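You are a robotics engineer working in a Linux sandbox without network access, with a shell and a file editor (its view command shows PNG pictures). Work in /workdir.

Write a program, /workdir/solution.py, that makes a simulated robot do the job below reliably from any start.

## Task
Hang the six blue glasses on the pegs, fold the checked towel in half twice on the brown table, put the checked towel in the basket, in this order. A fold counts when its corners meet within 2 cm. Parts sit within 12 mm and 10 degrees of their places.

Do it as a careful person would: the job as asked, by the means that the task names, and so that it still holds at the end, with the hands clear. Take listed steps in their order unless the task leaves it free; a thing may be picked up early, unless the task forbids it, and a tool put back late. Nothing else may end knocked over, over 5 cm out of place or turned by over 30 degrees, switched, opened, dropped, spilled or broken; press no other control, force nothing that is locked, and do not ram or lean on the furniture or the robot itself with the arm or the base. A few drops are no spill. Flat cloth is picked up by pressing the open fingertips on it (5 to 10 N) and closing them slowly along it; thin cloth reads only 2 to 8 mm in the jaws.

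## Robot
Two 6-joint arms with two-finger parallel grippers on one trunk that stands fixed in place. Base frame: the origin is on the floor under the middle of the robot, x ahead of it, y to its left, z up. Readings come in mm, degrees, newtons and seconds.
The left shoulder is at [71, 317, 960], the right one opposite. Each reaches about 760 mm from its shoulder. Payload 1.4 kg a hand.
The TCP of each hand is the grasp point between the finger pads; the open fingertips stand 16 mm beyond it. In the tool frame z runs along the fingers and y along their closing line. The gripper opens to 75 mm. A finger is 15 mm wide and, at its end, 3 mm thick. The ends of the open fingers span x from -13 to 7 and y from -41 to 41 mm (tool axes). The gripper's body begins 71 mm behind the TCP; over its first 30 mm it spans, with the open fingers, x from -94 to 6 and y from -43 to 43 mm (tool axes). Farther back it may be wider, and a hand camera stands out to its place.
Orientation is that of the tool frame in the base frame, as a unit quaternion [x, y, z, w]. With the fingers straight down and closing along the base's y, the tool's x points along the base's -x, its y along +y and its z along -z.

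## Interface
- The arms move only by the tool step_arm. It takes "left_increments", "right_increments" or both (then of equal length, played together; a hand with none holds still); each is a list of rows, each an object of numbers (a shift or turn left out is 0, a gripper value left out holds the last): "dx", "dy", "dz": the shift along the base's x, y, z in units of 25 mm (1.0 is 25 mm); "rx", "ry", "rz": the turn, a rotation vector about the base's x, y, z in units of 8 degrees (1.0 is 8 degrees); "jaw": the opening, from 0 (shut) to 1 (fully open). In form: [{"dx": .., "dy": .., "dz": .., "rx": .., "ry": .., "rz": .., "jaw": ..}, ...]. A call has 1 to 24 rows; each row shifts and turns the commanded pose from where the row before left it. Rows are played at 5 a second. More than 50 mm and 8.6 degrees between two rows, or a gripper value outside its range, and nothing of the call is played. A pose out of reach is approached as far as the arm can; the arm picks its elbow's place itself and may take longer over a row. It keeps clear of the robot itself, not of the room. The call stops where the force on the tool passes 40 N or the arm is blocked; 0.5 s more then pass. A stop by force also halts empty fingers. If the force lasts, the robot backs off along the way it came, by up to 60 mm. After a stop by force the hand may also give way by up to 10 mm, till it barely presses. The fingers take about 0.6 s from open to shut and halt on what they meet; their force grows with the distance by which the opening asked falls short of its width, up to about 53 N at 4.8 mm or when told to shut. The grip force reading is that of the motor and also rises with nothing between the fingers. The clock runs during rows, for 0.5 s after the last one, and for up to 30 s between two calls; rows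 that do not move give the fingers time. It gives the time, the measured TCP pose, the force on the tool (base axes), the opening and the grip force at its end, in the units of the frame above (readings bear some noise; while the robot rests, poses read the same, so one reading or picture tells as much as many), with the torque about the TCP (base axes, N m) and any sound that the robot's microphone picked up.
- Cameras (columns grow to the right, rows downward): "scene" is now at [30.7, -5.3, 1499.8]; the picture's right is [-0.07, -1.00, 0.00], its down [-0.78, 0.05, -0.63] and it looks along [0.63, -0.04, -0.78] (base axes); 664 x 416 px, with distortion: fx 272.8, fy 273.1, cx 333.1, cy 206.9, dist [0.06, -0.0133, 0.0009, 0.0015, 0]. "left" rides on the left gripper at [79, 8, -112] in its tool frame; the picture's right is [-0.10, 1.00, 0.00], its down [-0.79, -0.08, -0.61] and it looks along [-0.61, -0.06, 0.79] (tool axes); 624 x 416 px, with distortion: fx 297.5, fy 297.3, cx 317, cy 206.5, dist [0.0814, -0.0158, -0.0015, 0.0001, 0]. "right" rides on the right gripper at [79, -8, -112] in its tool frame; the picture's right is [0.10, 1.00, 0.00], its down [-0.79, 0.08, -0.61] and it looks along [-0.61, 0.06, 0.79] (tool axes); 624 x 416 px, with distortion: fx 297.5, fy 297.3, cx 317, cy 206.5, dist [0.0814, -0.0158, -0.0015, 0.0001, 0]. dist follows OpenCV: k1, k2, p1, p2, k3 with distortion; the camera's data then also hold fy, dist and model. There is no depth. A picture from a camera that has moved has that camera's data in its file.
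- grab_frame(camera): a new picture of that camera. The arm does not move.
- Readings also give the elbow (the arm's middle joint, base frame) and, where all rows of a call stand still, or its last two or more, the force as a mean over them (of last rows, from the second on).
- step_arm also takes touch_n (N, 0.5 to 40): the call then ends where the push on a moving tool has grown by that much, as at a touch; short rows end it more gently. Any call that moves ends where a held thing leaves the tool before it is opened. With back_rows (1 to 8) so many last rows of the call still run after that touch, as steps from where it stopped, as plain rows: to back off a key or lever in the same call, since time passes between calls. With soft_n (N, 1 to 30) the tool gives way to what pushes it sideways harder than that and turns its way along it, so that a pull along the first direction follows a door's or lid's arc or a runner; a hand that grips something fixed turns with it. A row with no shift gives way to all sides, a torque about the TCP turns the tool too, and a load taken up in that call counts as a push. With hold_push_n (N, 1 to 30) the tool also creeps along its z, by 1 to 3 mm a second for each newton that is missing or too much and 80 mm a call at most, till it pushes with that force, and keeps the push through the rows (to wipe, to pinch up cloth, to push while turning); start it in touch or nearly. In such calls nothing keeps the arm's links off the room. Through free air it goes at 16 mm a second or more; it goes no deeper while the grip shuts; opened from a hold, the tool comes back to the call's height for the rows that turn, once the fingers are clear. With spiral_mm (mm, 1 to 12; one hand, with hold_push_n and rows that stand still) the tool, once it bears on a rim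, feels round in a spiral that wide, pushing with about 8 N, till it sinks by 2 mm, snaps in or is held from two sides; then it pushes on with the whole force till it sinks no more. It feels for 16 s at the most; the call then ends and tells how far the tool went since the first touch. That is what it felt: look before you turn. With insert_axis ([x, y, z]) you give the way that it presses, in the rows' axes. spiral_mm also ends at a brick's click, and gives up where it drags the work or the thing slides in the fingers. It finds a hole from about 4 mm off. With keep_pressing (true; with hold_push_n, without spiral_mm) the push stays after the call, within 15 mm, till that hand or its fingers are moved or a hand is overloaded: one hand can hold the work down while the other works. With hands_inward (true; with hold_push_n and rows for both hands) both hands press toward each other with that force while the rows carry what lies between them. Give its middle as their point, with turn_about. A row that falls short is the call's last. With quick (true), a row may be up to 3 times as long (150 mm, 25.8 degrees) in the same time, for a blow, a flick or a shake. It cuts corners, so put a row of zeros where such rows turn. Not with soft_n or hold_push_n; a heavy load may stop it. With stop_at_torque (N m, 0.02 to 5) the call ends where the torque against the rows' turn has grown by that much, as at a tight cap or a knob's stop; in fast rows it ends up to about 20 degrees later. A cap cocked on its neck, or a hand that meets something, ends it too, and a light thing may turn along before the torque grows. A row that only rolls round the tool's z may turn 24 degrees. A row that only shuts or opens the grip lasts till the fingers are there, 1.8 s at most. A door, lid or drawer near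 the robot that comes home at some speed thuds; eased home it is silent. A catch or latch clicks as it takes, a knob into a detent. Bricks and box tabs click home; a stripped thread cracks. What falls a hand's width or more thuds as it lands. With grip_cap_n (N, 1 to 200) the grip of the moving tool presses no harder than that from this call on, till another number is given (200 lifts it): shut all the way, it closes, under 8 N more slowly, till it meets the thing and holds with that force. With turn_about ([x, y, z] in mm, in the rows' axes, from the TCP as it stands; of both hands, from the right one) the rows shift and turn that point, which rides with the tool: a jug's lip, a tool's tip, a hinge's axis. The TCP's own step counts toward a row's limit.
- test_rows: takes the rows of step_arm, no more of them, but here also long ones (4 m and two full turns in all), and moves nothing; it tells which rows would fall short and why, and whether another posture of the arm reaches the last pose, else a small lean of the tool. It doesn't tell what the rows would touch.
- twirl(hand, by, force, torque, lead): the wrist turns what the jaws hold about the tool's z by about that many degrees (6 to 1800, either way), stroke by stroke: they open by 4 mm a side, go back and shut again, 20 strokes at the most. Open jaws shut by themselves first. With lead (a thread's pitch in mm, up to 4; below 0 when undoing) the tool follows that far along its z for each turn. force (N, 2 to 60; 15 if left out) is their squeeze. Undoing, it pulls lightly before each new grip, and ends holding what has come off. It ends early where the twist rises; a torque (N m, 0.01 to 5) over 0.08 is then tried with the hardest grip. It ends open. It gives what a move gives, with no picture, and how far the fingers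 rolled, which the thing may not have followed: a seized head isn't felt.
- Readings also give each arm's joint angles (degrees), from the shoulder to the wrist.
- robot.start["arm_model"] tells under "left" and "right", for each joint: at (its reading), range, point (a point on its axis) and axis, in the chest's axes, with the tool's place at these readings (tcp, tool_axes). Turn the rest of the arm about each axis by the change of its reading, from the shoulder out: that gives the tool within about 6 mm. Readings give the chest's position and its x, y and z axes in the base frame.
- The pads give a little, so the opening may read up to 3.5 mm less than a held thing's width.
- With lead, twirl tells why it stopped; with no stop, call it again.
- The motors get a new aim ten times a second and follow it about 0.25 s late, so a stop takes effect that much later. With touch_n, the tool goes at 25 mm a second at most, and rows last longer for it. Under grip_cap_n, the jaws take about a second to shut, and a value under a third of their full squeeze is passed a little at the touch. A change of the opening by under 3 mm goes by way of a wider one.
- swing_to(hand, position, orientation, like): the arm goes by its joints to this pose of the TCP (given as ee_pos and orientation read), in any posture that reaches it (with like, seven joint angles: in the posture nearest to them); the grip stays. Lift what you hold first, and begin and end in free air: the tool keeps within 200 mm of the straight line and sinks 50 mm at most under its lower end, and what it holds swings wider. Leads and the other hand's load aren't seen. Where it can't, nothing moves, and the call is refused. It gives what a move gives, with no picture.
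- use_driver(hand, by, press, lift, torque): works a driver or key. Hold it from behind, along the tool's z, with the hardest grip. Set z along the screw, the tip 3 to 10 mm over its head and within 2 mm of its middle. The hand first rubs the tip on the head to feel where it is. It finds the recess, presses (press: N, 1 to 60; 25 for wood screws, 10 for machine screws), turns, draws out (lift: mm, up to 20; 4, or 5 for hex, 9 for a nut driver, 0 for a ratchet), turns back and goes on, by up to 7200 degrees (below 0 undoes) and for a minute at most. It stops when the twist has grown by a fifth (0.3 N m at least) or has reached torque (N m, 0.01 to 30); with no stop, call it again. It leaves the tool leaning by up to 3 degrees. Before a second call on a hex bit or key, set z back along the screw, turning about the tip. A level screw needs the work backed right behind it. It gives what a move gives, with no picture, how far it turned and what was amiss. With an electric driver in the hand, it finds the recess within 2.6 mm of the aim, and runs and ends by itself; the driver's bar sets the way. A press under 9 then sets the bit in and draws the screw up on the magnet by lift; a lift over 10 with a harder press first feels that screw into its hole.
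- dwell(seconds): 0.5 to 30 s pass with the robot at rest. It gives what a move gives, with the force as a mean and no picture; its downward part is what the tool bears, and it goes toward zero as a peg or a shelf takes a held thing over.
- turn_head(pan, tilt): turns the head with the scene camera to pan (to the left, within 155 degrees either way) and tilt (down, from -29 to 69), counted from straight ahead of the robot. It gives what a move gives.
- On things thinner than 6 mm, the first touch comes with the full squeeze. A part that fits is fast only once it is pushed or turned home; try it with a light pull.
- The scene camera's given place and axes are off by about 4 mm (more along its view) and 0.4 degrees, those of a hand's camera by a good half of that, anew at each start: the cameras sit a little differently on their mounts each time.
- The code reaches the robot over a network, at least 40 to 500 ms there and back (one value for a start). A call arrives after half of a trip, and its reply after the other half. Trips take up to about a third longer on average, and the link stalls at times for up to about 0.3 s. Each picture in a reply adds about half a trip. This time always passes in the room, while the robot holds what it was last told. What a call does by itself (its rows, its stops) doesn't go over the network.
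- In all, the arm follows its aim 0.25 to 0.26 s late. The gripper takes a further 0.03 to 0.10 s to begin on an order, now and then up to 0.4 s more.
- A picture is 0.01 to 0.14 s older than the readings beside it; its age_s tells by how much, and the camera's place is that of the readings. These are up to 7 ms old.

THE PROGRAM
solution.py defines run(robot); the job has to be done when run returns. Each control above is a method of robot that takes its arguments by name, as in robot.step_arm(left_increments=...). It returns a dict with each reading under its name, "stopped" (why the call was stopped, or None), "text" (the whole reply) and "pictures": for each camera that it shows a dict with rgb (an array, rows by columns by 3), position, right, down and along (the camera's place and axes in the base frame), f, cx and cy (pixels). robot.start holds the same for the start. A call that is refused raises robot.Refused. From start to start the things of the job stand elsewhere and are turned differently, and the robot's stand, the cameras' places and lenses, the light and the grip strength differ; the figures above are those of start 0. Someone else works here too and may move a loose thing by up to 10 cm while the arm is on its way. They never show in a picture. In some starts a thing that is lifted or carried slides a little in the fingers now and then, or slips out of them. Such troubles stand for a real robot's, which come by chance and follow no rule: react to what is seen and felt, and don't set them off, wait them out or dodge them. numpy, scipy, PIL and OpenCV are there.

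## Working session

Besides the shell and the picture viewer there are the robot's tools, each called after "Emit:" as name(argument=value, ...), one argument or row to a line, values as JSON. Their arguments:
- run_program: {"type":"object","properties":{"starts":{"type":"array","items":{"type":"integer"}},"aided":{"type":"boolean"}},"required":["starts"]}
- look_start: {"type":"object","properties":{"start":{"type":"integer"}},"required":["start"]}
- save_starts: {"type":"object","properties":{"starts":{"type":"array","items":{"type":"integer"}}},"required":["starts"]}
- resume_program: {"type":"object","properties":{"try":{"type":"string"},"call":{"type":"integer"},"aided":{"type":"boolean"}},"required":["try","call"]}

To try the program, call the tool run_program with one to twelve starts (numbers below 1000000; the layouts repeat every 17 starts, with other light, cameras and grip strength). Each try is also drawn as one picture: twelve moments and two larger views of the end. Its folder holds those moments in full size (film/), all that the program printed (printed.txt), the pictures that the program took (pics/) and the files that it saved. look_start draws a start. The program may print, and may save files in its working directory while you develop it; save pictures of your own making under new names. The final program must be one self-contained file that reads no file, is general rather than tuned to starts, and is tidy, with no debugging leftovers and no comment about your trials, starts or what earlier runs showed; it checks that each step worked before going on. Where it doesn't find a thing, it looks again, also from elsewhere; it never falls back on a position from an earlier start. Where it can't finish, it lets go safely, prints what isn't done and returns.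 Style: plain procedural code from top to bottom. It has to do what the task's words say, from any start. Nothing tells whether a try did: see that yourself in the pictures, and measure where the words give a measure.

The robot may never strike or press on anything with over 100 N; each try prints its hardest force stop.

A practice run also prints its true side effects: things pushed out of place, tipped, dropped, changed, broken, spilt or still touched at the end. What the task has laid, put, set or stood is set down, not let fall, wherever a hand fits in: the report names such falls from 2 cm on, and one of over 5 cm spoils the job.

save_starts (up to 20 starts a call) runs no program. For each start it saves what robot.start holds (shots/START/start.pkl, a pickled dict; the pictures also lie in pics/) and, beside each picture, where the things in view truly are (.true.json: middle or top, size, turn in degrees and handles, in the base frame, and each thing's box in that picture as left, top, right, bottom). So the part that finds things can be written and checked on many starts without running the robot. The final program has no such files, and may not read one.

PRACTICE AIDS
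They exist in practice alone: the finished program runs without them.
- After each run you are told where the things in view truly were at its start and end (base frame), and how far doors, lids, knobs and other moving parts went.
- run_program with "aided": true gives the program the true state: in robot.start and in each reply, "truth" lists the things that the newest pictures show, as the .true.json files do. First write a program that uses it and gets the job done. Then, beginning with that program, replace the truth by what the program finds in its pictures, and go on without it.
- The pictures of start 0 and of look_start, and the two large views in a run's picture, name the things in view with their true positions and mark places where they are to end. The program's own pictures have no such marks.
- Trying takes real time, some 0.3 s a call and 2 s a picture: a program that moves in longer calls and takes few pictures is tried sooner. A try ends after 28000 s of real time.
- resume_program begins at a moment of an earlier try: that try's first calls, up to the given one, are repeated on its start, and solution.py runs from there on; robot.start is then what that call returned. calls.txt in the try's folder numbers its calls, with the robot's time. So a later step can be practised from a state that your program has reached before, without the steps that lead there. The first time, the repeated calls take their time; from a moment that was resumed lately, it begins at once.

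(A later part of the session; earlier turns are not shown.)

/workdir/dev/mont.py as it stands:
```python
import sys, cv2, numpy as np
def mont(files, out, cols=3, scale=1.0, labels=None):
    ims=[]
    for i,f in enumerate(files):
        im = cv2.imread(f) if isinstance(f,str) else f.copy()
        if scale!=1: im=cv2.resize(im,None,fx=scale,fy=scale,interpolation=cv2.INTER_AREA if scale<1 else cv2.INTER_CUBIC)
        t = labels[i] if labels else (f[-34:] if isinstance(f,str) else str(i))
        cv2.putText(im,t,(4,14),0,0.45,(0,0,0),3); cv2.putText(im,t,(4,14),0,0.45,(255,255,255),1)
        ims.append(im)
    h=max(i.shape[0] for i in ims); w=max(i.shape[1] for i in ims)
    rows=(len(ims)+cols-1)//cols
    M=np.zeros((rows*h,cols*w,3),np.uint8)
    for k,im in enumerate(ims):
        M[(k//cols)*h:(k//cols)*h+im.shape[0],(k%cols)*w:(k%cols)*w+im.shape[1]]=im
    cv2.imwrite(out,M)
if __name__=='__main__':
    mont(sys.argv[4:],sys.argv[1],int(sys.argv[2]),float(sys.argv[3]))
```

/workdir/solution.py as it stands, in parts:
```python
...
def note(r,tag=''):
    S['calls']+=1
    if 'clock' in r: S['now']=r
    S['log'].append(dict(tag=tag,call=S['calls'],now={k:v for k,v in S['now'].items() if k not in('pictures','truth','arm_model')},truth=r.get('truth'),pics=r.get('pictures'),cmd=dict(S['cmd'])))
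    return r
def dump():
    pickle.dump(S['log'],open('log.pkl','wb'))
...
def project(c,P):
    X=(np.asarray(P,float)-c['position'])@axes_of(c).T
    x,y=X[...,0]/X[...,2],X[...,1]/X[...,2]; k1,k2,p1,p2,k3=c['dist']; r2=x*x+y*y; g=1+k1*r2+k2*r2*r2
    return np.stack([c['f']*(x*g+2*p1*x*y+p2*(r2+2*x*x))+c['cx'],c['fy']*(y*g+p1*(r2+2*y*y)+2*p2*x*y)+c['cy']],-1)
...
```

View /workdir/dev/m1.png

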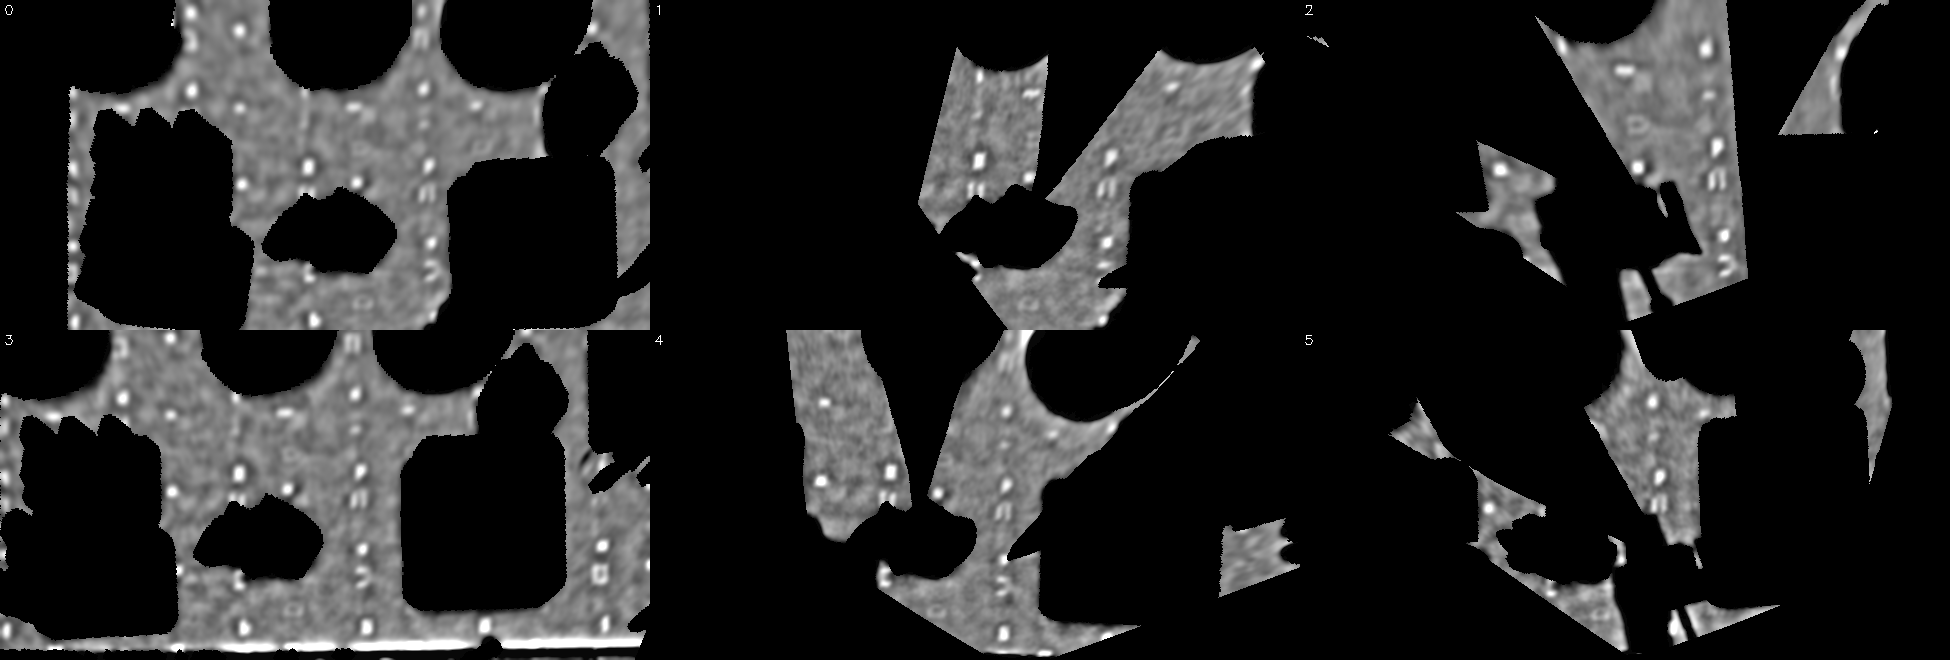

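```bash
mkdir -p /workdir/dev/parts; cd /workdir/dev; cat > parts/p1_arm.py <<'E'
"""Hang six glasses on their pegs, spread and fold the towel twice, lay it in the basket.

Lengths are in mm and angles in degrees, in the robot's base frame.
A pose is a pair (place of the fingertips, rotation matrix of the tool).
"""
import itertools
from types import SimpleNamespace

import cv2
import numpy as np
from scipy import ndimage as ndi
from scipy.optimize import least_squares
from scipy.spatial.transform import Rotation

HANDS = ("left", "right")
TABLE = 750.0
UP = np.array([0.0, 0.0, 1.0])
TIP = np.array([5.0, 0.0, 16.0])                            # fingertips in the tool frame
FULL_JAW = 75.0
FRICTION = np.array([0.35, 1.1, 1.0, 1.55, 1.1, 1.8])       # how far each joint trails its aim
DROOP = np.array([0.0, 0.0, 0.4, -0.2, -0.1, 0.0])          # where it rests without friction
STIFFNESS = np.array([80.0, 80.0, 80.0, 10.0, 10.0, 10.0])  # N m per radian

bot = SimpleNamespace()


class Trouble(Exception):
    """A step cannot be finished."""


# ---------------------------------------------------------------- geometry

def unit(v):
    return np.asarray(v, float) / (np.linalg.norm(v) + 1e-12)


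def dist(a, b):
    return float(np.linalg.norm(np.asarray(a, float) - b))


def at(xy, z):
    return np.array([xy[0], xy[1], z], float)


def heading(v):
    return float(np.degrees(np.arctan2(v[1], v[0])))


def toward(angle):
    return np.array([np.cos(np.radians(angle)), np.sin(np.radians(angle))])


def wrap(angle, period=360.0):
    return (angle + period / 2) % period - period / 2


def turn(vector):
    """Rotation matrix of a rotation vector given in degrees."""
    return cv2.Rodrigues(np.radians(np.asarray(vector, float)))[0]


def turn_between(a, b):
    """Rotation vector, in degrees, that takes the axes a to the axes b."""
    return np.degrees(Rotation.from_matrix(b @ a.T).as_rotvec())


def tool(azimuth, tilt, roll=0.0):
    """Fingers that lean from straight down by tilt, toward azimuth."""
    return turn([0, 0, azimuth]) @ turn([0, 180 - tilt, 0]) @ turn([0, 0, roll])


# ---------------------------------------------------------------- kinematics

def read_arm_model(start, hand):
    model = start["arm_model"][hand]
    chest, axes = np.array(start["chest position"]), np.array(start["chest axes"]).T
    used = [i for i, (low, high) in enumerate(model["range"]) if high > low]
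    tool_axes = Rotation.from_matrix(axes @ np.array(model["tool_axes"]).T).as_matrix()
    return SimpleNamespace(
        used=used, zero=np.array(model["at"])[used], range=np.array(model["range"])[used].T,
        points=np.array(model["point"])[used] @ axes.T + chest,
        axes=np.array([unit(axes @ model["axis"][i]) for i in used]),
        tip=axes @ model["tcp"] + chest + tool_axes @ TIP, tool=tool_axes,
        offset=np.zeros(6), mount=np.zeros(6))


def forward(hand, q):
    """Pose at the joint angles q, and the joints' Jacobian (per radian)."""
    arm = bot.arm[hand]
    R, shift, points, axes = np.eye(3), np.zeros(3), [], []
    for point, axis, angle in zip(arm.points, arm.axes, q - arm.zero):
        points.append(R @ point + shift)
        axes.append(R @ axis)
        step = turn(axis * angle)
        shift, R = shift + R @ (point - step @ point), R @ step
    tip = R @ arm.tip + shift
    return tip, R @ arm.tool, np.c_[np.cross(axes, tip - np.array(points)), axes].T


def bearing(hand, p):
    return heading(np.asarray(p)[:2] - bot.arm[hand].points[0, :2])


def inverse(hand, pose, q=None, margin=4.0):
    """Joint readings at which the hand truly has this pose, and by how much it falls short."""
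    arm = bot.arm[hand]
    if q is None:
        q = np.array([bearing(hand, pose[0]) * arm.axes[0, 2], 35, 90, 30, 90, 0])
    low, high = arm.range[0] + margin, arm.range[1] - margin
    low[2] = 24.0
    weight = np.array([1, 1, 1, 150, 150, 150.0])
    for _ in range(40):
        p, R, J = forward(hand, q + arm.offset)
        miss = weight * np.r_[pose[0] - p, np.radians(turn_between(R, pose[1]))]
        if np.linalg.norm(miss) < 0.1:
            break
        J = J * weight[:, None]
        step = np.degrees(np.linalg.solve(J.T @ J + 50 * np.eye(6), J.T @ miss))
        stuck = ((q <= low) & (step < 0)) | ((q >= high) & (step > 0))
        if stuck.any():
            J[:, stuck] = 0
            step = np.degrees(np.linalg.solve(J.T @ J + 50 * np.eye(6), J.T @ miss))
        if np.abs(step).max() < 0.005:
            break
        q = np.clip(q + step * min(1.0, 20 / np.abs(step).max()), low, high)
    return q, float(np.linalg.norm(miss))


def reaches(hand, pose, margin=6.0):
    return inverse(hand, pose, margin=margin)[1] < 1


def joints(hand):
    return np.array(bot.now[hand + "_joint angles"], float)[bot.arm[hand].used]


def where(hand):
    """The true pose of a hand."""
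    return forward(hand, joints(hand) + bot.arm[hand].offset)[:2]


def width(hand):
    return bot.now[hand + "_width"]


# ---------------------------------------------------------------- motion

def connect(robot):
    bot.robot, bot.now = robot, robot.start
    bot.arm = {hand: read_arm_model(robot.start, hand) for hand in HANDS}
    bot.head_error = np.zeros(6)
    for hand in HANDS:
        restart_aim(hand)


def restart_aim(hand):
    """Take the place where a hand stands as its aim."""
    arm = bot.arm[hand]
    arm.goal = arm.sent = joints(hand)
    arm.aim, arm.lead, arm.push = where(hand), np.zeros(6), np.zeros(3)


def send(targets, jaws=None, **options):
    """Play joint targets, one a row, as the shifts and turns that step_arm takes."""
    count = max(len(qs) for qs in targets.values())
    for first in range(0, count, 24):
        rows = {}
        for hand, qs in targets.items():
            arm = bot.arm[hand]
            poses = [forward(hand, q)[:2] for q in [arm.sent] + qs[first:first + 24]]
            arm.sent = qs[first:first + 24][-1]
            rows[hand + "_increments"] = []
            for i, ((p0, R0), (p1, R1)) in enumerate(zip(poses, poses[1:])):
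                change = np.r_[(p1 - R1 @ TIP - p0 + R0 @ TIP) / 25, turn_between(R0, R1) / 8]
                row = dict(zip(("dx", "dy", "dz", "rx", "ry", "rz"), change.tolist()))
                if jaws and hand in jaws:
                    row["jaw"] = float(np.broadcast_to(jaws[hand], count)[first + i]) / FULL_JAW
                rows[hand + "_increments"].append(row)
        bot.now = bot.robot.step_arm(**rows, **options)
        dbg_call(targets)  #DBG
        if bot.now["stopped"]:
            for hand in targets:
                restart_aim(hand)
            return False
    return True


def spring(hand, q, force):
    """How far the aim of the soft joints must lie beyond q to press with this force."""
    J = forward(hand, q + bot.arm[hand].offset)[2]
    return np.degrees(J[:3].T @ force / 1000 / STIFFNESS)


def fit_rows(targets, jaws):
    """Put rows between those that shift or turn more than a row may."""
    count = len(next(iter(targets.values())))
    parts = np.ones(count, int)
    for hand, qs in targets.items():
        poses = [forward(hand, q)[:2] for q in [bot.arm[hand].sent] + qs]
        for i, ((p0, R0), (p1, R1)) in enumerate(zip(poses, poses[1:])):
            size = max(dist(p0, p1) / 45, np.linalg.norm(turn_between(R0, R1)) / 8.2)
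            parts[i] = max(parts[i], int(size) + 1)
    for hand, qs in targets.items():
        before = [bot.arm[hand].sent] + qs
        targets[hand] = [a + (b - a) * (k + 1) / n
                         for a, b, n in zip(before, qs, parts) for k in range(n)]
    return targets, {hand: np.repeat(np.broadcast_to(jaw, count), parts)
                     for hand, jaw in (jaws or {}).items()}


def follow(paths, jaws=None, push=None, **options):
    """Lead the hands along lists of poses, with the joints' friction made up for."""
    targets = {}
    for hand, path in paths.items():
        arm = bot.arm[hand]
        force = np.zeros(3) if push is None else np.asarray(push[hand], float)
        targets[hand] = []
        for i, pose in enumerate(path):
            q, short = inverse(hand, pose, arm.goal)
            if short > 5: dbg("SHORT", hand, pose[0], short, q)  #DBG
            arm.lead = np.clip(arm.lead + 5 * (q - arm.goal), -FRICTION, FRICTION)
            share = min(1.0, (i + 1) / min(3, len(path)))
            sent = q + arm.lead - DROOP + spring(hand, q, arm.push + (force - arm.push) * share)
            targets[hand].append(np.clip(sent, arm.range[0] + 2.5, arm.range[1] - 2.5))
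            arm.goal = q
        arm.aim, arm.push = path[-1], force
    return send(*fit_rows(targets, jaws), **options)


def blend(a, b, share):
    return a[0] + (b[0] - a[0]) * share, turn(turn_between(a[1], b[1]) * share) @ a[1]


def travel(routes, step=35.0, jaws=None, rest=0, **options):
    """Move the hands together in straight legs through poses; step is the mm a row."""
    paths = {hand: [] for hand in routes}
    for leg in range(len(next(iter(routes.values())))):
        ends = {hand: (paths[hand][-1] if leg else bot.arm[hand].aim, route[leg])
                for hand, route in routes.items()}
        count = int(max(max(dist(a[0], b[0]) / step,
                            np.linalg.norm(turn_between(a[1], b[1])) / 6.5)
                        for a, b in ends.values())) + 1
        for hand, (a, b) in ends.items():
            paths[hand] += [blend(a, b, (i + 1) / count) for i in range(count)]
    return follow({hand: path + path[-1:] * rest for hand, path in paths.items()}, jaws, **options)


def go(hand, *route, jaw=None, **options):
    return travel({hand: route}, jaws=None if jaw is None else {hand: jaw}, **options)


def raised(pose, by):
    return pose[0] + UP * by, pose[1]


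def settle(hands, within=2.0, tries=3):
    """Nudge the joints till the hands stand where they are aimed."""
    for _ in range(tries):
        targets = {}
        for hand in hands:
            arm = bot.arm[hand]
            p, R = where(hand)
            if dist(p, arm.aim[0]) < within and np.linalg.norm(turn_between(R, arm.aim[1])) < within:
                continue
            miss = arm.goal - joints(hand)
            held = arm.sent + DROOP - joints(hand)
            lead = np.where(held * np.sign(miss) > 0.6 * FRICTION, held, 0.85 * FRICTION * np.sign(miss))
            arm.lead = np.where(np.abs(miss) > 0.12, lead, arm.sent + DROOP - arm.goal)
            targets[hand] = [arm.goal + arm.lead - DROOP] * 2
        if not targets:
            return
        send(*fit_rows(targets, None))


def set_jaws(jaws, rows=3, **options):
    """Move the fingers evenly to these openings while the arms keep their aim and push."""
    steps = {hand: np.clip(np.linspace(width(hand), jaw, rows + 1)[1:], 0, FULL_JAW)
             for hand, jaw in jaws.items()}
    return send({hand: [bot.arm[hand].sent] * rows for hand in jaws}, steps, **options)

E
cat > parts/p2_cam.py <<'E'

# ---------------------------------------------------------------- cameras

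TABLE_HUE = np.array([0.41, -0.43])     # log(red / green), log(blue / green) of the lit table


def look(camera):
    """A new picture, with the joint readings it was taken at."""
    view = dict(bot.robot.grab_frame(camera=camera)["pictures"][camera], name=camera)
    view["read"] = (np.array(view["position"], float),
                    Rotation.from_matrix([view["right"], view["down"], view["along"]]).as_matrix())
    view["joints"] = {hand: joints(hand) for hand in HANDS}
    view["widths"] = {hand: width(hand) for hand in HANDS}
    add_colours(view)
    return correct(view)


def add_colours(view):
    """Log colour ratios u and v, balanced so that the table has its known hue."""
    rgb = cv2.GaussianBlur(view["rgb"].astype(np.float32), (0, 0), 0.8)
    log = np.log(rgb + 8)
    hue = np.dstack([log[..., 0] - log[..., 1], log[..., 2] - log[..., 1]])
    bright = rgb[::3, ::3, 0] > 60
    samples, mode = hue[::3, ::3][bright], TABLE_HUE
    for radius in (0.25, 0.15, 0.08, 0.06):
        near = np.linalg.norm(samples - mode, axis=1) < radius
        if near.sum() > 100:
            mode = np.median(samples[near], axis=0)
    hue += (TABLE_HUE - mode).astype(np.float32)
    level = np.median(rgb[::3, ::3, 0][bright][near]) if near.sum() > 100 else 140.0
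    view.update(u=hue[..., 0], v=hue[..., 1], light=rgb / level)


def corrected(view, offset, error):
    """Place and axes of a camera, given its arm's joint offsets and its mount's error."""
    place, axes = view["read"]
    place, axes = place + error[:3] @ axes, turn(error[3:]) @ axes
    if view["name"] in HANDS:
        q = view["joints"][view["name"]]
        (p0, R0, _), (p1, R1, _) = forward(view["name"], q), forward(view["name"], q + offset)
        place, axes = p1 + R1 @ R0.T @ (place - p0), axes @ R0 @ R1.T
    return place, axes


def correct(view):
    arm = bot.arm.get(view["name"])
    view["place"], view["axes"] = (corrected(view, arm.offset, arm.mount) if arm
                                   else corrected(view, None, bot.head_error))
    return view


def project(view, points):
    """Pixels of points; those far outside the view get a pixel outside the picture."""
    X = (np.asarray(points, float) - view["place"]) @ view["axes"].T
    depth = np.maximum(X[..., 2], 1e-6)
    x, y = X[..., 0] / depth, X[..., 1] / depth
    outside = np.hypot(x, y) > 1.8
    x, y = np.where(outside, -1.8, x), np.where(outside, -1.8, y)
    k1, k2, p1, p2, k3 = view["dist"]
    r2 = np.minimum(x * x + y * y, 3.3)
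    gain = 1 + r2 * (k1 + r2 * (k2 + r2 * k3))
    return np.stack([view["f"] * (x * gain + 2 * p1 * x * y + p2 * (r2 + 2 * x * x)) + view["cx"],
                     view["fy"] * (y * gain + 2 * p2 * x * y + p1 * (r2 + 2 * y * y)) + view["cy"]], -1)


def sight_lines(view, pixels):
    """Directions of pixels in the camera's own axes, scaled to a depth of 1."""
    if not len(pixels):
        return np.zeros((0, 3))
    K = np.array([[view["f"], 0, view["cx"]], [0, view["fy"], view["cy"]], [0, 0, 1.0]])
    flat = cv2.undistortPoints(np.asarray(pixels, float).reshape(-1, 1, 2), K,
                               np.array(view["dist"], float))[:, 0]
    return np.c_[flat, np.ones(len(flat))]


def on_level(place, axes, lines, z):
    rays = lines @ axes
    return place + rays * ((z - place[2]) / np.minimum(rays[:, 2], -1e-3))[:, None]


def plan_grid(centre, half, cell):
    """Points of a square map seen from above; its rows run along x and its columns along y."""
    steps = np.arange(-half, half + cell / 2, cell)
    return np.dstack(np.meshgrid(centre[0] + steps, centre[1] + steps, indexing="ij"))


def from_above(view, layer, grid, z=TABLE, outside=0.0):
    """A layer of a picture, resampled on a map at the height z."""
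    pixels = project(view, np.dstack([grid, np.full(grid.shape[:2], z)])).astype(np.float32)
    return cv2.remap(layer.astype(np.float32), pixels[..., 0], pixels[..., 1], cv2.INTER_LINEAR,
                     borderValue=outside)


def map_point(grid, cell_index):
    return grid[0, 0] + np.asarray(cell_index, float) * (grid[1, 1] - grid[0, 0])


# ---------------------------------------------------------------- calibration

def table_spots(view):
    """Sight lines to the light spots of the table cloth."""
    grid = plan_grid((600, 50), 640, 2.0)
    plain = np.hypot(view["u"] - 0.39, 0.7 * (view["v"] + 0.44)) < 0.11
    plain = ndi.binary_erosion(ndi.binary_closing(plain, iterations=2), iterations=3)
    known = (from_above(view, plain, grid) > 0.99).astype(np.float32)
    shade = from_above(view, np.log(view["light"][..., :2].sum(2) + 0.05), grid) * known
    fine, coarse = (cv2.GaussianBlur(shade, (0, 0), s) / (cv2.GaussianBlur(known, (0, 0), s) + 1e-3)
                    for s in (2.2, 8))
    spots = (fine - coarse) * known
    peaks = (spots == ndi.maximum_filter(spots, 13)) & (spots > 0.035)
    peaks &= ndi.distance_transform_edt(known) > 5
    found = []
    for i, j in np.argwhere(peaks[6:-6, 6:-6]):
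        patch = np.maximum(spots[i:i + 13, j:j + 13] - 0.5 * spots[i + 6, j + 6], 0)
        point = at(map_point(grid, np.array(ndi.center_of_mass(patch)) + (i, j)), TABLE)
        if unit(view["place"] - point)[2] > 0.3:
            found.append(point)
    return sight_lines(view, project(view, found) if found else [])


def pair_spots(place, axes, lines, marks, within):
    """Pairs (spot of a hand's picture, spot of the scene picture) that lie in the same direction."""
    rays, wanted = lines @ axes, marks - place
    cosine = (rays / np.linalg.norm(rays, axis=1)[:, None]) @ (
        wanted / np.linalg.norm(wanted, axis=1)[:, None]).T
    angle = np.degrees(np.arccos(np.minimum(cosine.max(1), 1)))
    return np.flatnonzero(angle < within), cosine.argmax(1)[angle < within], angle


def calibrate(scene, views):
    """Find the joints' offsets and the cameras' errors from spots that two cameras both see."""
    scene_lines = table_spots(scene)
    views = [dict(view, lines=table_spots(view)) for view in views]
    views = [view for view in views if len(view["lines"]) > 1]
    marks = on_level(scene["place"], scene["axes"], scene_lines, TABLE)
    x = np.zeros(30)    # joint offsets and mount of each hand, then the head
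    for k, hand in enumerate(HANDS):
        own = [view for view in views if view["name"] == hand]
        frames = [forward(hand, view["joints"][hand]) for view in own]
        if len(own) < 3 or len(marks) < 6:
            return False

        def agreement(twist):
            total = 0.0
            for view, (tip, R, _) in zip(own, frames):
                spin = turn(R @ twist)
                angle = pair_spots(tip + spin @ (view["read"][0] - tip), view["read"][1] @ spin.T,
                                   view["lines"], marks, 0)[2]
                total += np.exp(-(angle / 1.8) ** 2).sum()
            return total - 0.01 * np.dot(twist, twist)

        twist = max(itertools.product(np.arange(-7.5, 8, 1.5), repeat=3), key=agreement)
        J = np.vstack([J / [[8], [8], [8], [0.02], [0.02], [0.02]] for _, _, J in frames])
        wanted = np.concatenate([np.r_[0, 0, 0, R @ twist / 0.02] for _, R, _ in frames])
        x[12 * k:12 * k + 6] = np.linalg.lstsq(J, wanted, rcond=None)[0]

    def camera(view, x):
        first = 12 * HANDS.index(view["name"])
        return corrected(view, x[first:first + 6], x[first + 6:first + 12])

    def misses(x):
        marks = on_level(*corrected(scene, None, x[24:]), scene_lines, TABLE)
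        out = []
        for view, (own, other, _) in zip(views, pairs):
            place, axes = camera(view, x)
            X = (marks[other] - place) @ axes.T
            out.append(((X - view["lines"][own] * X[:, 2:])[:, :2] / 2.5).ravel())
        return np.concatenate(out)

    def cost(x):
        miss = misses(x)
        tips = [forward(v["name"], v["joints"][v["name"]] + x[12 * HANDS.index(v["name"]):][:6])[0]
                - forward(v["name"], v["joints"][v["name"]])[0] for v in views]
        return np.r_[miss / (1 + miss ** 2) ** 0.25, x / spread, np.ravel(tips) / 20]

    spread = np.r_[[1, 3, 3, 3, 2, 2, 1.5, 1.5, 1.5, 0.2, 0.2, 0.2] * 2, 3, 3, 5, 0.4, 0.4, 0.4]
    for within in (3.5, 2.5, 1.8):
        marks = on_level(*corrected(scene, None, x[24:]), scene_lines, TABLE)
        pairs = [pair_spots(*camera(view, x), view["lines"], marks, within) for view in views]
        x = least_squares(cost, x, x_scale=spread, max_nfev=5).x
    counts = [sum(len(p[0]) for p, v in zip(pairs, views) if v["name"] == hand) for hand in HANDS]
    dbg("calib", counts, [len(v["lines"]) for v in views], len(marks), round(2.5 * np.median(np.abs(misses(x))), 2), x[:12], x[12:24], x[24:])  #DBG
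    for k, hand in enumerate(HANDS):
        arm = bot.arm[hand]
        arm.offset, arm.mount = x[12 * k:12 * k + 6], x[12 * k + 6:12 * k + 12]
        arm.aim = forward(hand, arm.goal + arm.offset)[:2]
    bot.head_error = x[24:]
    return min(counts) >= 14 and np.median(np.abs(misses(x))) < 1

E
cat > parts/z_dbg.py <<'E'

# ---- development only
import time, pickle
np.set_printoptions(precision=1, suppress=True, linewidth=200)
DBG=SimpleNamespace(log=[],t0=time.time(),calls=0,file=None,truth={},echo=False,pics=0)
def dbg(*a):
    s=' '.join(str(np.round(x,2) if isinstance(x,float) else x) for x in a)
    if DBG.echo: print(s)
    if DBG.file: DBG.file.write(s+'\n'); DBG.file.flush()
def dbg_call(targets):
    r=bot.now
    extra=[l[:110] for l in r['text'].split('\n') if 'reach' in l or 'sound' in l or 'heard' in l or 'thud' in l or 'clear' in l]
    s=f"   [{DBG.calls}] t={r['clock']} real={time.time()-DBG.t0:.0f} {r['stopped'] or ''} {' '.join(extra)}"
    for h in targets:
        p,R=where(h); a=bot.arm[h]
        s+=f" {h[0]}:{p} off{p-a.aim[0]} rot{turn_between(a.aim[1],R)} F{r[h+'_contact_force']} w{r[h+'_width']}/{r[h+'_finger_force']}"
    dbg(s)
def truth(name): return DBG.truth.get(name)
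def dbg_save(name,img): cv2.imwrite(f'dbg_{DBG.calls:03d}_{name}.png',img)
class Proxy:
    def __init__(s,r):
        s.r=r; s.start=r.start; s.Refused=r.Refused; s.keep('start',{},r.start)
    def keep(s,name,kw,r):
        gl=[t for t in r.get('truth') or [] if t['name']=='blue glass']
        for t in r.get('truth') or []: DBG.truth[t['name']]=t
        if gl: DBG.truth['glasses']=gl
        rec={k:v for k,v in r.items() if k not in('pictures','text')}
        rec['pictures']={c:dict(p,rgb=cv2.imencode('.png',p['rgb'])[1]) for c,p in (r.get('pictures') or {}).items()}
        cal={h:(a.offset,a.mount) for h,a in bot.arm.items()} if hasattr(bot,'arm') else None
        DBG.log.append(dict(call=DBG.calls,name=name,kw=kw,r=rec,cal=cal,head=getattr(bot,'head_error',None)))
    def __getattr__(s,name):
        def f(**kw):
            r=getattr(s.r,name)(**kw); DBG.calls+=1; s.keep(name,kw,r)
            if name=='grab_frame':
                t=[t for t in r.get('truth') or [] if t['name']=='checked towel']
                dbg(f"   [{DBG.calls}] look {kw['camera']}",*([np.array(t[0]['own_corners']).astype(int).tolist(),t[0]['lies_open'],t[0]['top_z']] if t else []))
            return r
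        return f
_run=run
def run(robot):
    DBG.file=open('log.txt','w'); DBG.t0=time.time()
    try: _run(Proxy(robot))
    finally:
        dbg('END real',time.time()-DBG.t0); pickle.dump(DBG.log,open('log.pkl','wb'))
E
cat > build.py <<'E'
import sys,glob,re
def source(extra=None,final=False):
    files=sorted(glob.glob('/workdir/dev/parts/p*.py'))
    if extra: files=[f for f in files if 'p9' not in f]+[extra]
    s=''.join(open(f).read() for f in files)
    if final: return ''.join(l for l in s.splitlines(True) if '#DBG' not in l)
    if not re.search(r'^def run\(',s,re.M): s+='\ndef run(robot): pass\n'
    return s+open('/workdir/dev/parts/z_dbg.py').read()
if __name__=='__main__':
    a=sys.argv[1:] 
    s=source(final=True) if a==['final'] else source(a[0] if a else None)
    compile(s,'solution.py','exec'); open('/workdir/solution.py','w').write(s)
E
cat > off.py <<'E'
"""offline: load the current code and the logs"""
import build,sys,pickle,glob,os
from mont import mont
exec(compile(build.source(),'sol','exec'))
DBG.echo=True
class Fake:
    def __init__(s,start): s.start=start
    def grab_frame(s,camera): return dict(pictures={camera:s.pic})
def fake_look(now,cam,pic):
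    bot.now=now; bot.robot.pic=pic; return look(cam)
def load(run,cal=True):
    """list of (call, view, truth)"""
    L=pickle.load(open(f'/workdir/runs/{run}/log.pkl','rb'))
    st=L[0]['r']
    if 'arm_model' not in st: st=pickle.load(open('/workdir/shots/3/start.pkl','rb'))
    connect(Fake(st)); now=st; out=[]
    for e in L:
        if 'clock' in e['r']: now=e['r']
        if e['name']=='grab_frame':
            if cal and e['cal']:
                for h in HANDS: bot.arm[h].offset,bot.arm[h].mount=e['cal'][h]
                bot.head_error=e['head']
            for cam,p in e['r']['pictures'].items():
                v=fake_look(now,cam,dict(p,rgb=cv2.imdecode(p['rgb'],1))); v['call']=e['call']; v['truth']={t['name']:t for t in e['r'].get('truth') or []}; v['all']=e['r'].get('truth') or []; v['now']=now
                out.append(v)
    return out
def bgr(v): return cv2.cvtColor(v['rgb'],cv2.COLOR_RGB2BGR).copy()
E
cat > t_cal.py <<'E'
from off import *
import time, json
from sil import edges, flat_uv, sdf, solid
for st in (3,4,5,10):
    connect(Fake(pickle.load(open(f'../shots/{st}/start.pkl','rb'))))
    L=pickle.load(open(f'../runs/005_start{st}/log.pkl','rb'))
    V=[(e['tag'],fake_look(e['now'],cam,c)) for e in L for cam,c in (e['pics'] or {}).items()]
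    t=time.time(); ok=calibrate(V[0][1],[v for t,v in V if t in('T',) and v['name']!='scene']); print(st,ok,time.time()-t)
    F=pickle.load(open('fit1.pkl','rb'))[st]
    for (cam,x,n,nb,nr),(t,v) in zip(F[:8],V):
        if nb<200 and cam!='scene' or cam=='scene' and v is not V[0][1]: continue
        correct(v); tp,ta=v['read'][0]+x[:3],v['read'][1]@turn(x[3:]).T
        P=np.array([[450,400,800.]]) if cam=='scene' else (v['place']+v['axes'][2]*140)[None]
        print('   ',cam,'point err',((P-tp)@ta.T@v['axes']+v['place']-P)[0],'rot',turn_between(ta.T,v['axes'].T))
E
python3 t_cal.py
```

```text
calib [86, 81] [29, 16, 16, 15, 8, 23, 5, 17, 17, 15, 14, 12, 20, 9] 73 1.19 [ 0.3  0.5 -0.6  3.7  1.4 -0.3  0.7 -0.2 -1.6 -0.  -0.   0. ] [ 1.4 -1.3  2.6 -0.8  1.5 -2.1 -0.2 -0.4 -2.6 -0.1  0.2  0.1] [  1.8   1.4 -10.8   0.5   0.    0.8]
3 True 3.962510108947754
    scene point err [-19.4  -0.8  -0.1] rot [-0.4 -0.1  0.8]
    left point err [-15.    2.4   3.1] rot [-0.1  1.1  0.2]
    left point err [-14.6   0.9   2.7] rot [0.6 0.8 0.5]
    left point err [-13.9   3.    1.5] rot [0.4 0.9 0.8]
    left point err [-14.    1.7   0.1] rot [0.2 0.4 0.3]
    left point err [-13.8   3.1   1.6] rot [0.2 0.3 0.7]
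calib [78, 60] [22, 21, 18, 11, 11, 21, 12, 20, 16, 12, 6, 11, 18, 7] 45 1.56 [ 0.2 -0.3  1.3  3.   0.2  1.2  1.1 -1.8 -4.4 -0.1 -0.1  0. ] [ 0.6  1.7 -1.5  6.6  1.1  3.4 -0.7  0.3 -0.8 -0.   0.1  0. ] [ -1.7   4.1 -12.7   1.   -0.1  -0.8]
4 True 3.8419249057769775
    scene point err [-18.8   3.2  -3.3] rot [ 0.3  0.8 -0.2]
    left point err [-20.    0.9  -4.9] rot [-0.3  1.2 -0.7]
    left point err [-18.5   1.4  -2.9] rot [-0.1  1.4 -0.8]
    left point err [-17.7  -0.1  -4.3] rot [-0.   1.1 -0.4]
    left point err [-17.6   0.6  -5.1] rot [-0.3  1.1 -1.1]
    left point err [-16.4   1.1  -6. ] rot [-0.1  0.7 -0.2]
calib [84, 64] [26, 17, 20, 17, 8, 23, 11, 23, 16, 13, 11, 14, 20, 10] 59 3.23 [ 0.   0.6 -1.   0.3 -1.8  2.9  2.  -1.  -5.   0.  -0.1  0.1] [ 0.8  1.2 -1.8  1.8  0.6  2.7  0.8 -3.3 -4.5 -0.1  0.1  0.1] [-1.5  0.4  4.4  0.2  0.1  0.3]
5 False 3.8049347400665283
    scene point err [-7.6 -2.8 -7.8] rot [-0.9 -0.4  0.5]
    left point err [ 0.6 -9.3 -1.4] rot [-0.3  2.7  0.3]
    left point err [ 1.1 -7.6  0.1] rot [0.6 1.1 0.3]
    left point err [ 2.4 -5.2 -2. ] rot [0.2 1.4 1.7]
    left point err [ 1.6 -8.8 -4. ] rot [ 0.4  1.1 -0.9]
    left point err [ 3.9 -5.8 -1.4] rot [-0.3 -0.5  1.8]
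calib [64, 83] [14, 18, 12, 7, 10, 17, 7, 24, 21, 17, 14, 9, 25, 8] 51 1.56 [-0.3  1.6 -1.5  5.2  1.5 -3.1  0.2 -0.2 -1.8 -0.   0.  -0. ] [ 1.8 -1.2  1.8 -0.6  2.2  1.4  1.2 -0.3 -3.8 -0.   0.1  0.1] [  2.    0.5 -14.2   0.3   0.3   0.2]
10 True 3.7426698207855225
    scene point err [-16.7   3.4  -1.7] rot [-0.7  0.4  0.3]
    left point err [-15.    8.    0.3] rot [ 0.4  0.8 -0.1]
    left point err [-13.1   6.4   0.8] rot [ 0.2  0.9 -0. ]
    left point err [-13.5  10.9   1.4] rot [0.9 0.5 0.6]
    left point err [-13.2   6.6  -0.7] rot [0.6 0.6 0. ]
    left point err [-12.2   8.7   3.1] rot [0.4 0.3 0.4]
```

```bash
cd /workdir/dev; cat > t_cal2.py <<'E'
from off import *
for st in (3,10):
    connect(Fake(pickle.load(open(f'../shots/{st}/start.pkl','rb'))))
    L=pickle.load(open(f'../runs/005_start{st}/log.pkl','rb'))
    V=[(e['tag'],fake_look(e['now'],cam,c)) for e in L for cam,c in (e['pics'] or {}).items()]
    F=pickle.load(open('fit1.pkl','rb'))[st]
    W=[]
    for (cam,x,n,nb,nr),(t,v) in zip(F[:9],V):
        W.append((v['read'][0]+x[:3],v['read'][1]@turn(x[3:]).T,table_spots(v)))
    for z in (740,745,750,755,760):
        m=on_level(*W[0],z); out=[]
        for w in W[3:]:
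            if not len(w[2]): continue
            p=on_level(*w,z); d=p[:,None]-m[None]; k=np.linalg.norm(d,axis=2).argmin(1); d=d[np.arange(len(p)),k]; out.append(d[np.linalg.norm(d,axis=1)<25])
        out=np.concatenate(out); print(st,z,len(out),np.median(out,0),np.median(np.abs(out),0))
    vs=[v for t,v in V if t in('T',) and v['name']!='scene']
    calibrate(V[0][1],vs); s=correct(V[0][1]); m=on_level(s['place'],s['axes'],table_spots(s),750)
    ims=[]
    for v in [s]+vs[:4]+vs[7:11]:
        l=table_spots(v); v0=dict(v); correct(v); im=bgr(v)
        for p in project(v,m): cv2.circle(im,tuple(p.astype(int)),7,(0,255,0))
        for p in project(v,on_level(v['place'],v['axes'],l,750)): cv2.circle(im,tuple(p.astype(int)),2,(255,255,0),-1)
        ims.append(im)
    mont(ims,'m1.png',3,1)
E
python3 t_cal2.py
```

```text
3 740 36 [ 7.1 -8.9  0. ] [7.1 9.4 0. ]
3 745 38 [ 4.7 -4.   0. ] [4.7 5.  0. ]
3 750 38 [1.6 1.2 0. ] [2.  1.6 0. ]
3 755 38 [-0.9  5.3  0. ] [1.5 5.3 0. ]
3 760 34 [-3.9  9.2  0. ] [4.2 9.3 0. ]
calib [86, 81] [29, 16, 16, 15, 8, 23, 5, 17, 17, 15, 14, 12, 20, 9] 73 1.19 [ 0.3  0.5 -0.6  3.7  1.4 -0.3  0.7 -0.2 -1.6 -0.  -0.   0. ] [ 1.4 -1.3  2.6 -0.8  1.5 -2.1 -0.2 -0.4 -2.6 -0.1  0.2  0.1] [  1.8   1.4 -10.8   0.5   0.    0.8]
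10 740 30 [ 6.4 -9.9  0. ] [ 6.4 10.2  0. ]
10 745 29 [ 5.2 -5.1  0. ] [5.2 5.1 0. ]
10 750 29 [ 2.6 -1.3  0. ] [3.  1.9 0. ]
10 755 29 [1.9 3.3 0. ] [2.3 3.6 0. ]
10 760 29 [-1.4  8.2  0. ] [3.4 8.2 0. ]
calib [64, 83] [14, 18, 12, 7, 10, 17, 7, 24, 21, 17, 14, 9, 25, 8] 51 1.56 [-0.3  1.6 -1.5  5.2  1.5 -3.1  0.2 -0.2 -1.8 -0.   0.  -0. ] [ 1.8 -1.2  1.8 -0.6  2.2  1.4  1.2 -0.3 -3.8 -0.   0.1  0.1] [  2.    0.5 -14.2   0.3   0.3   0.2]
```

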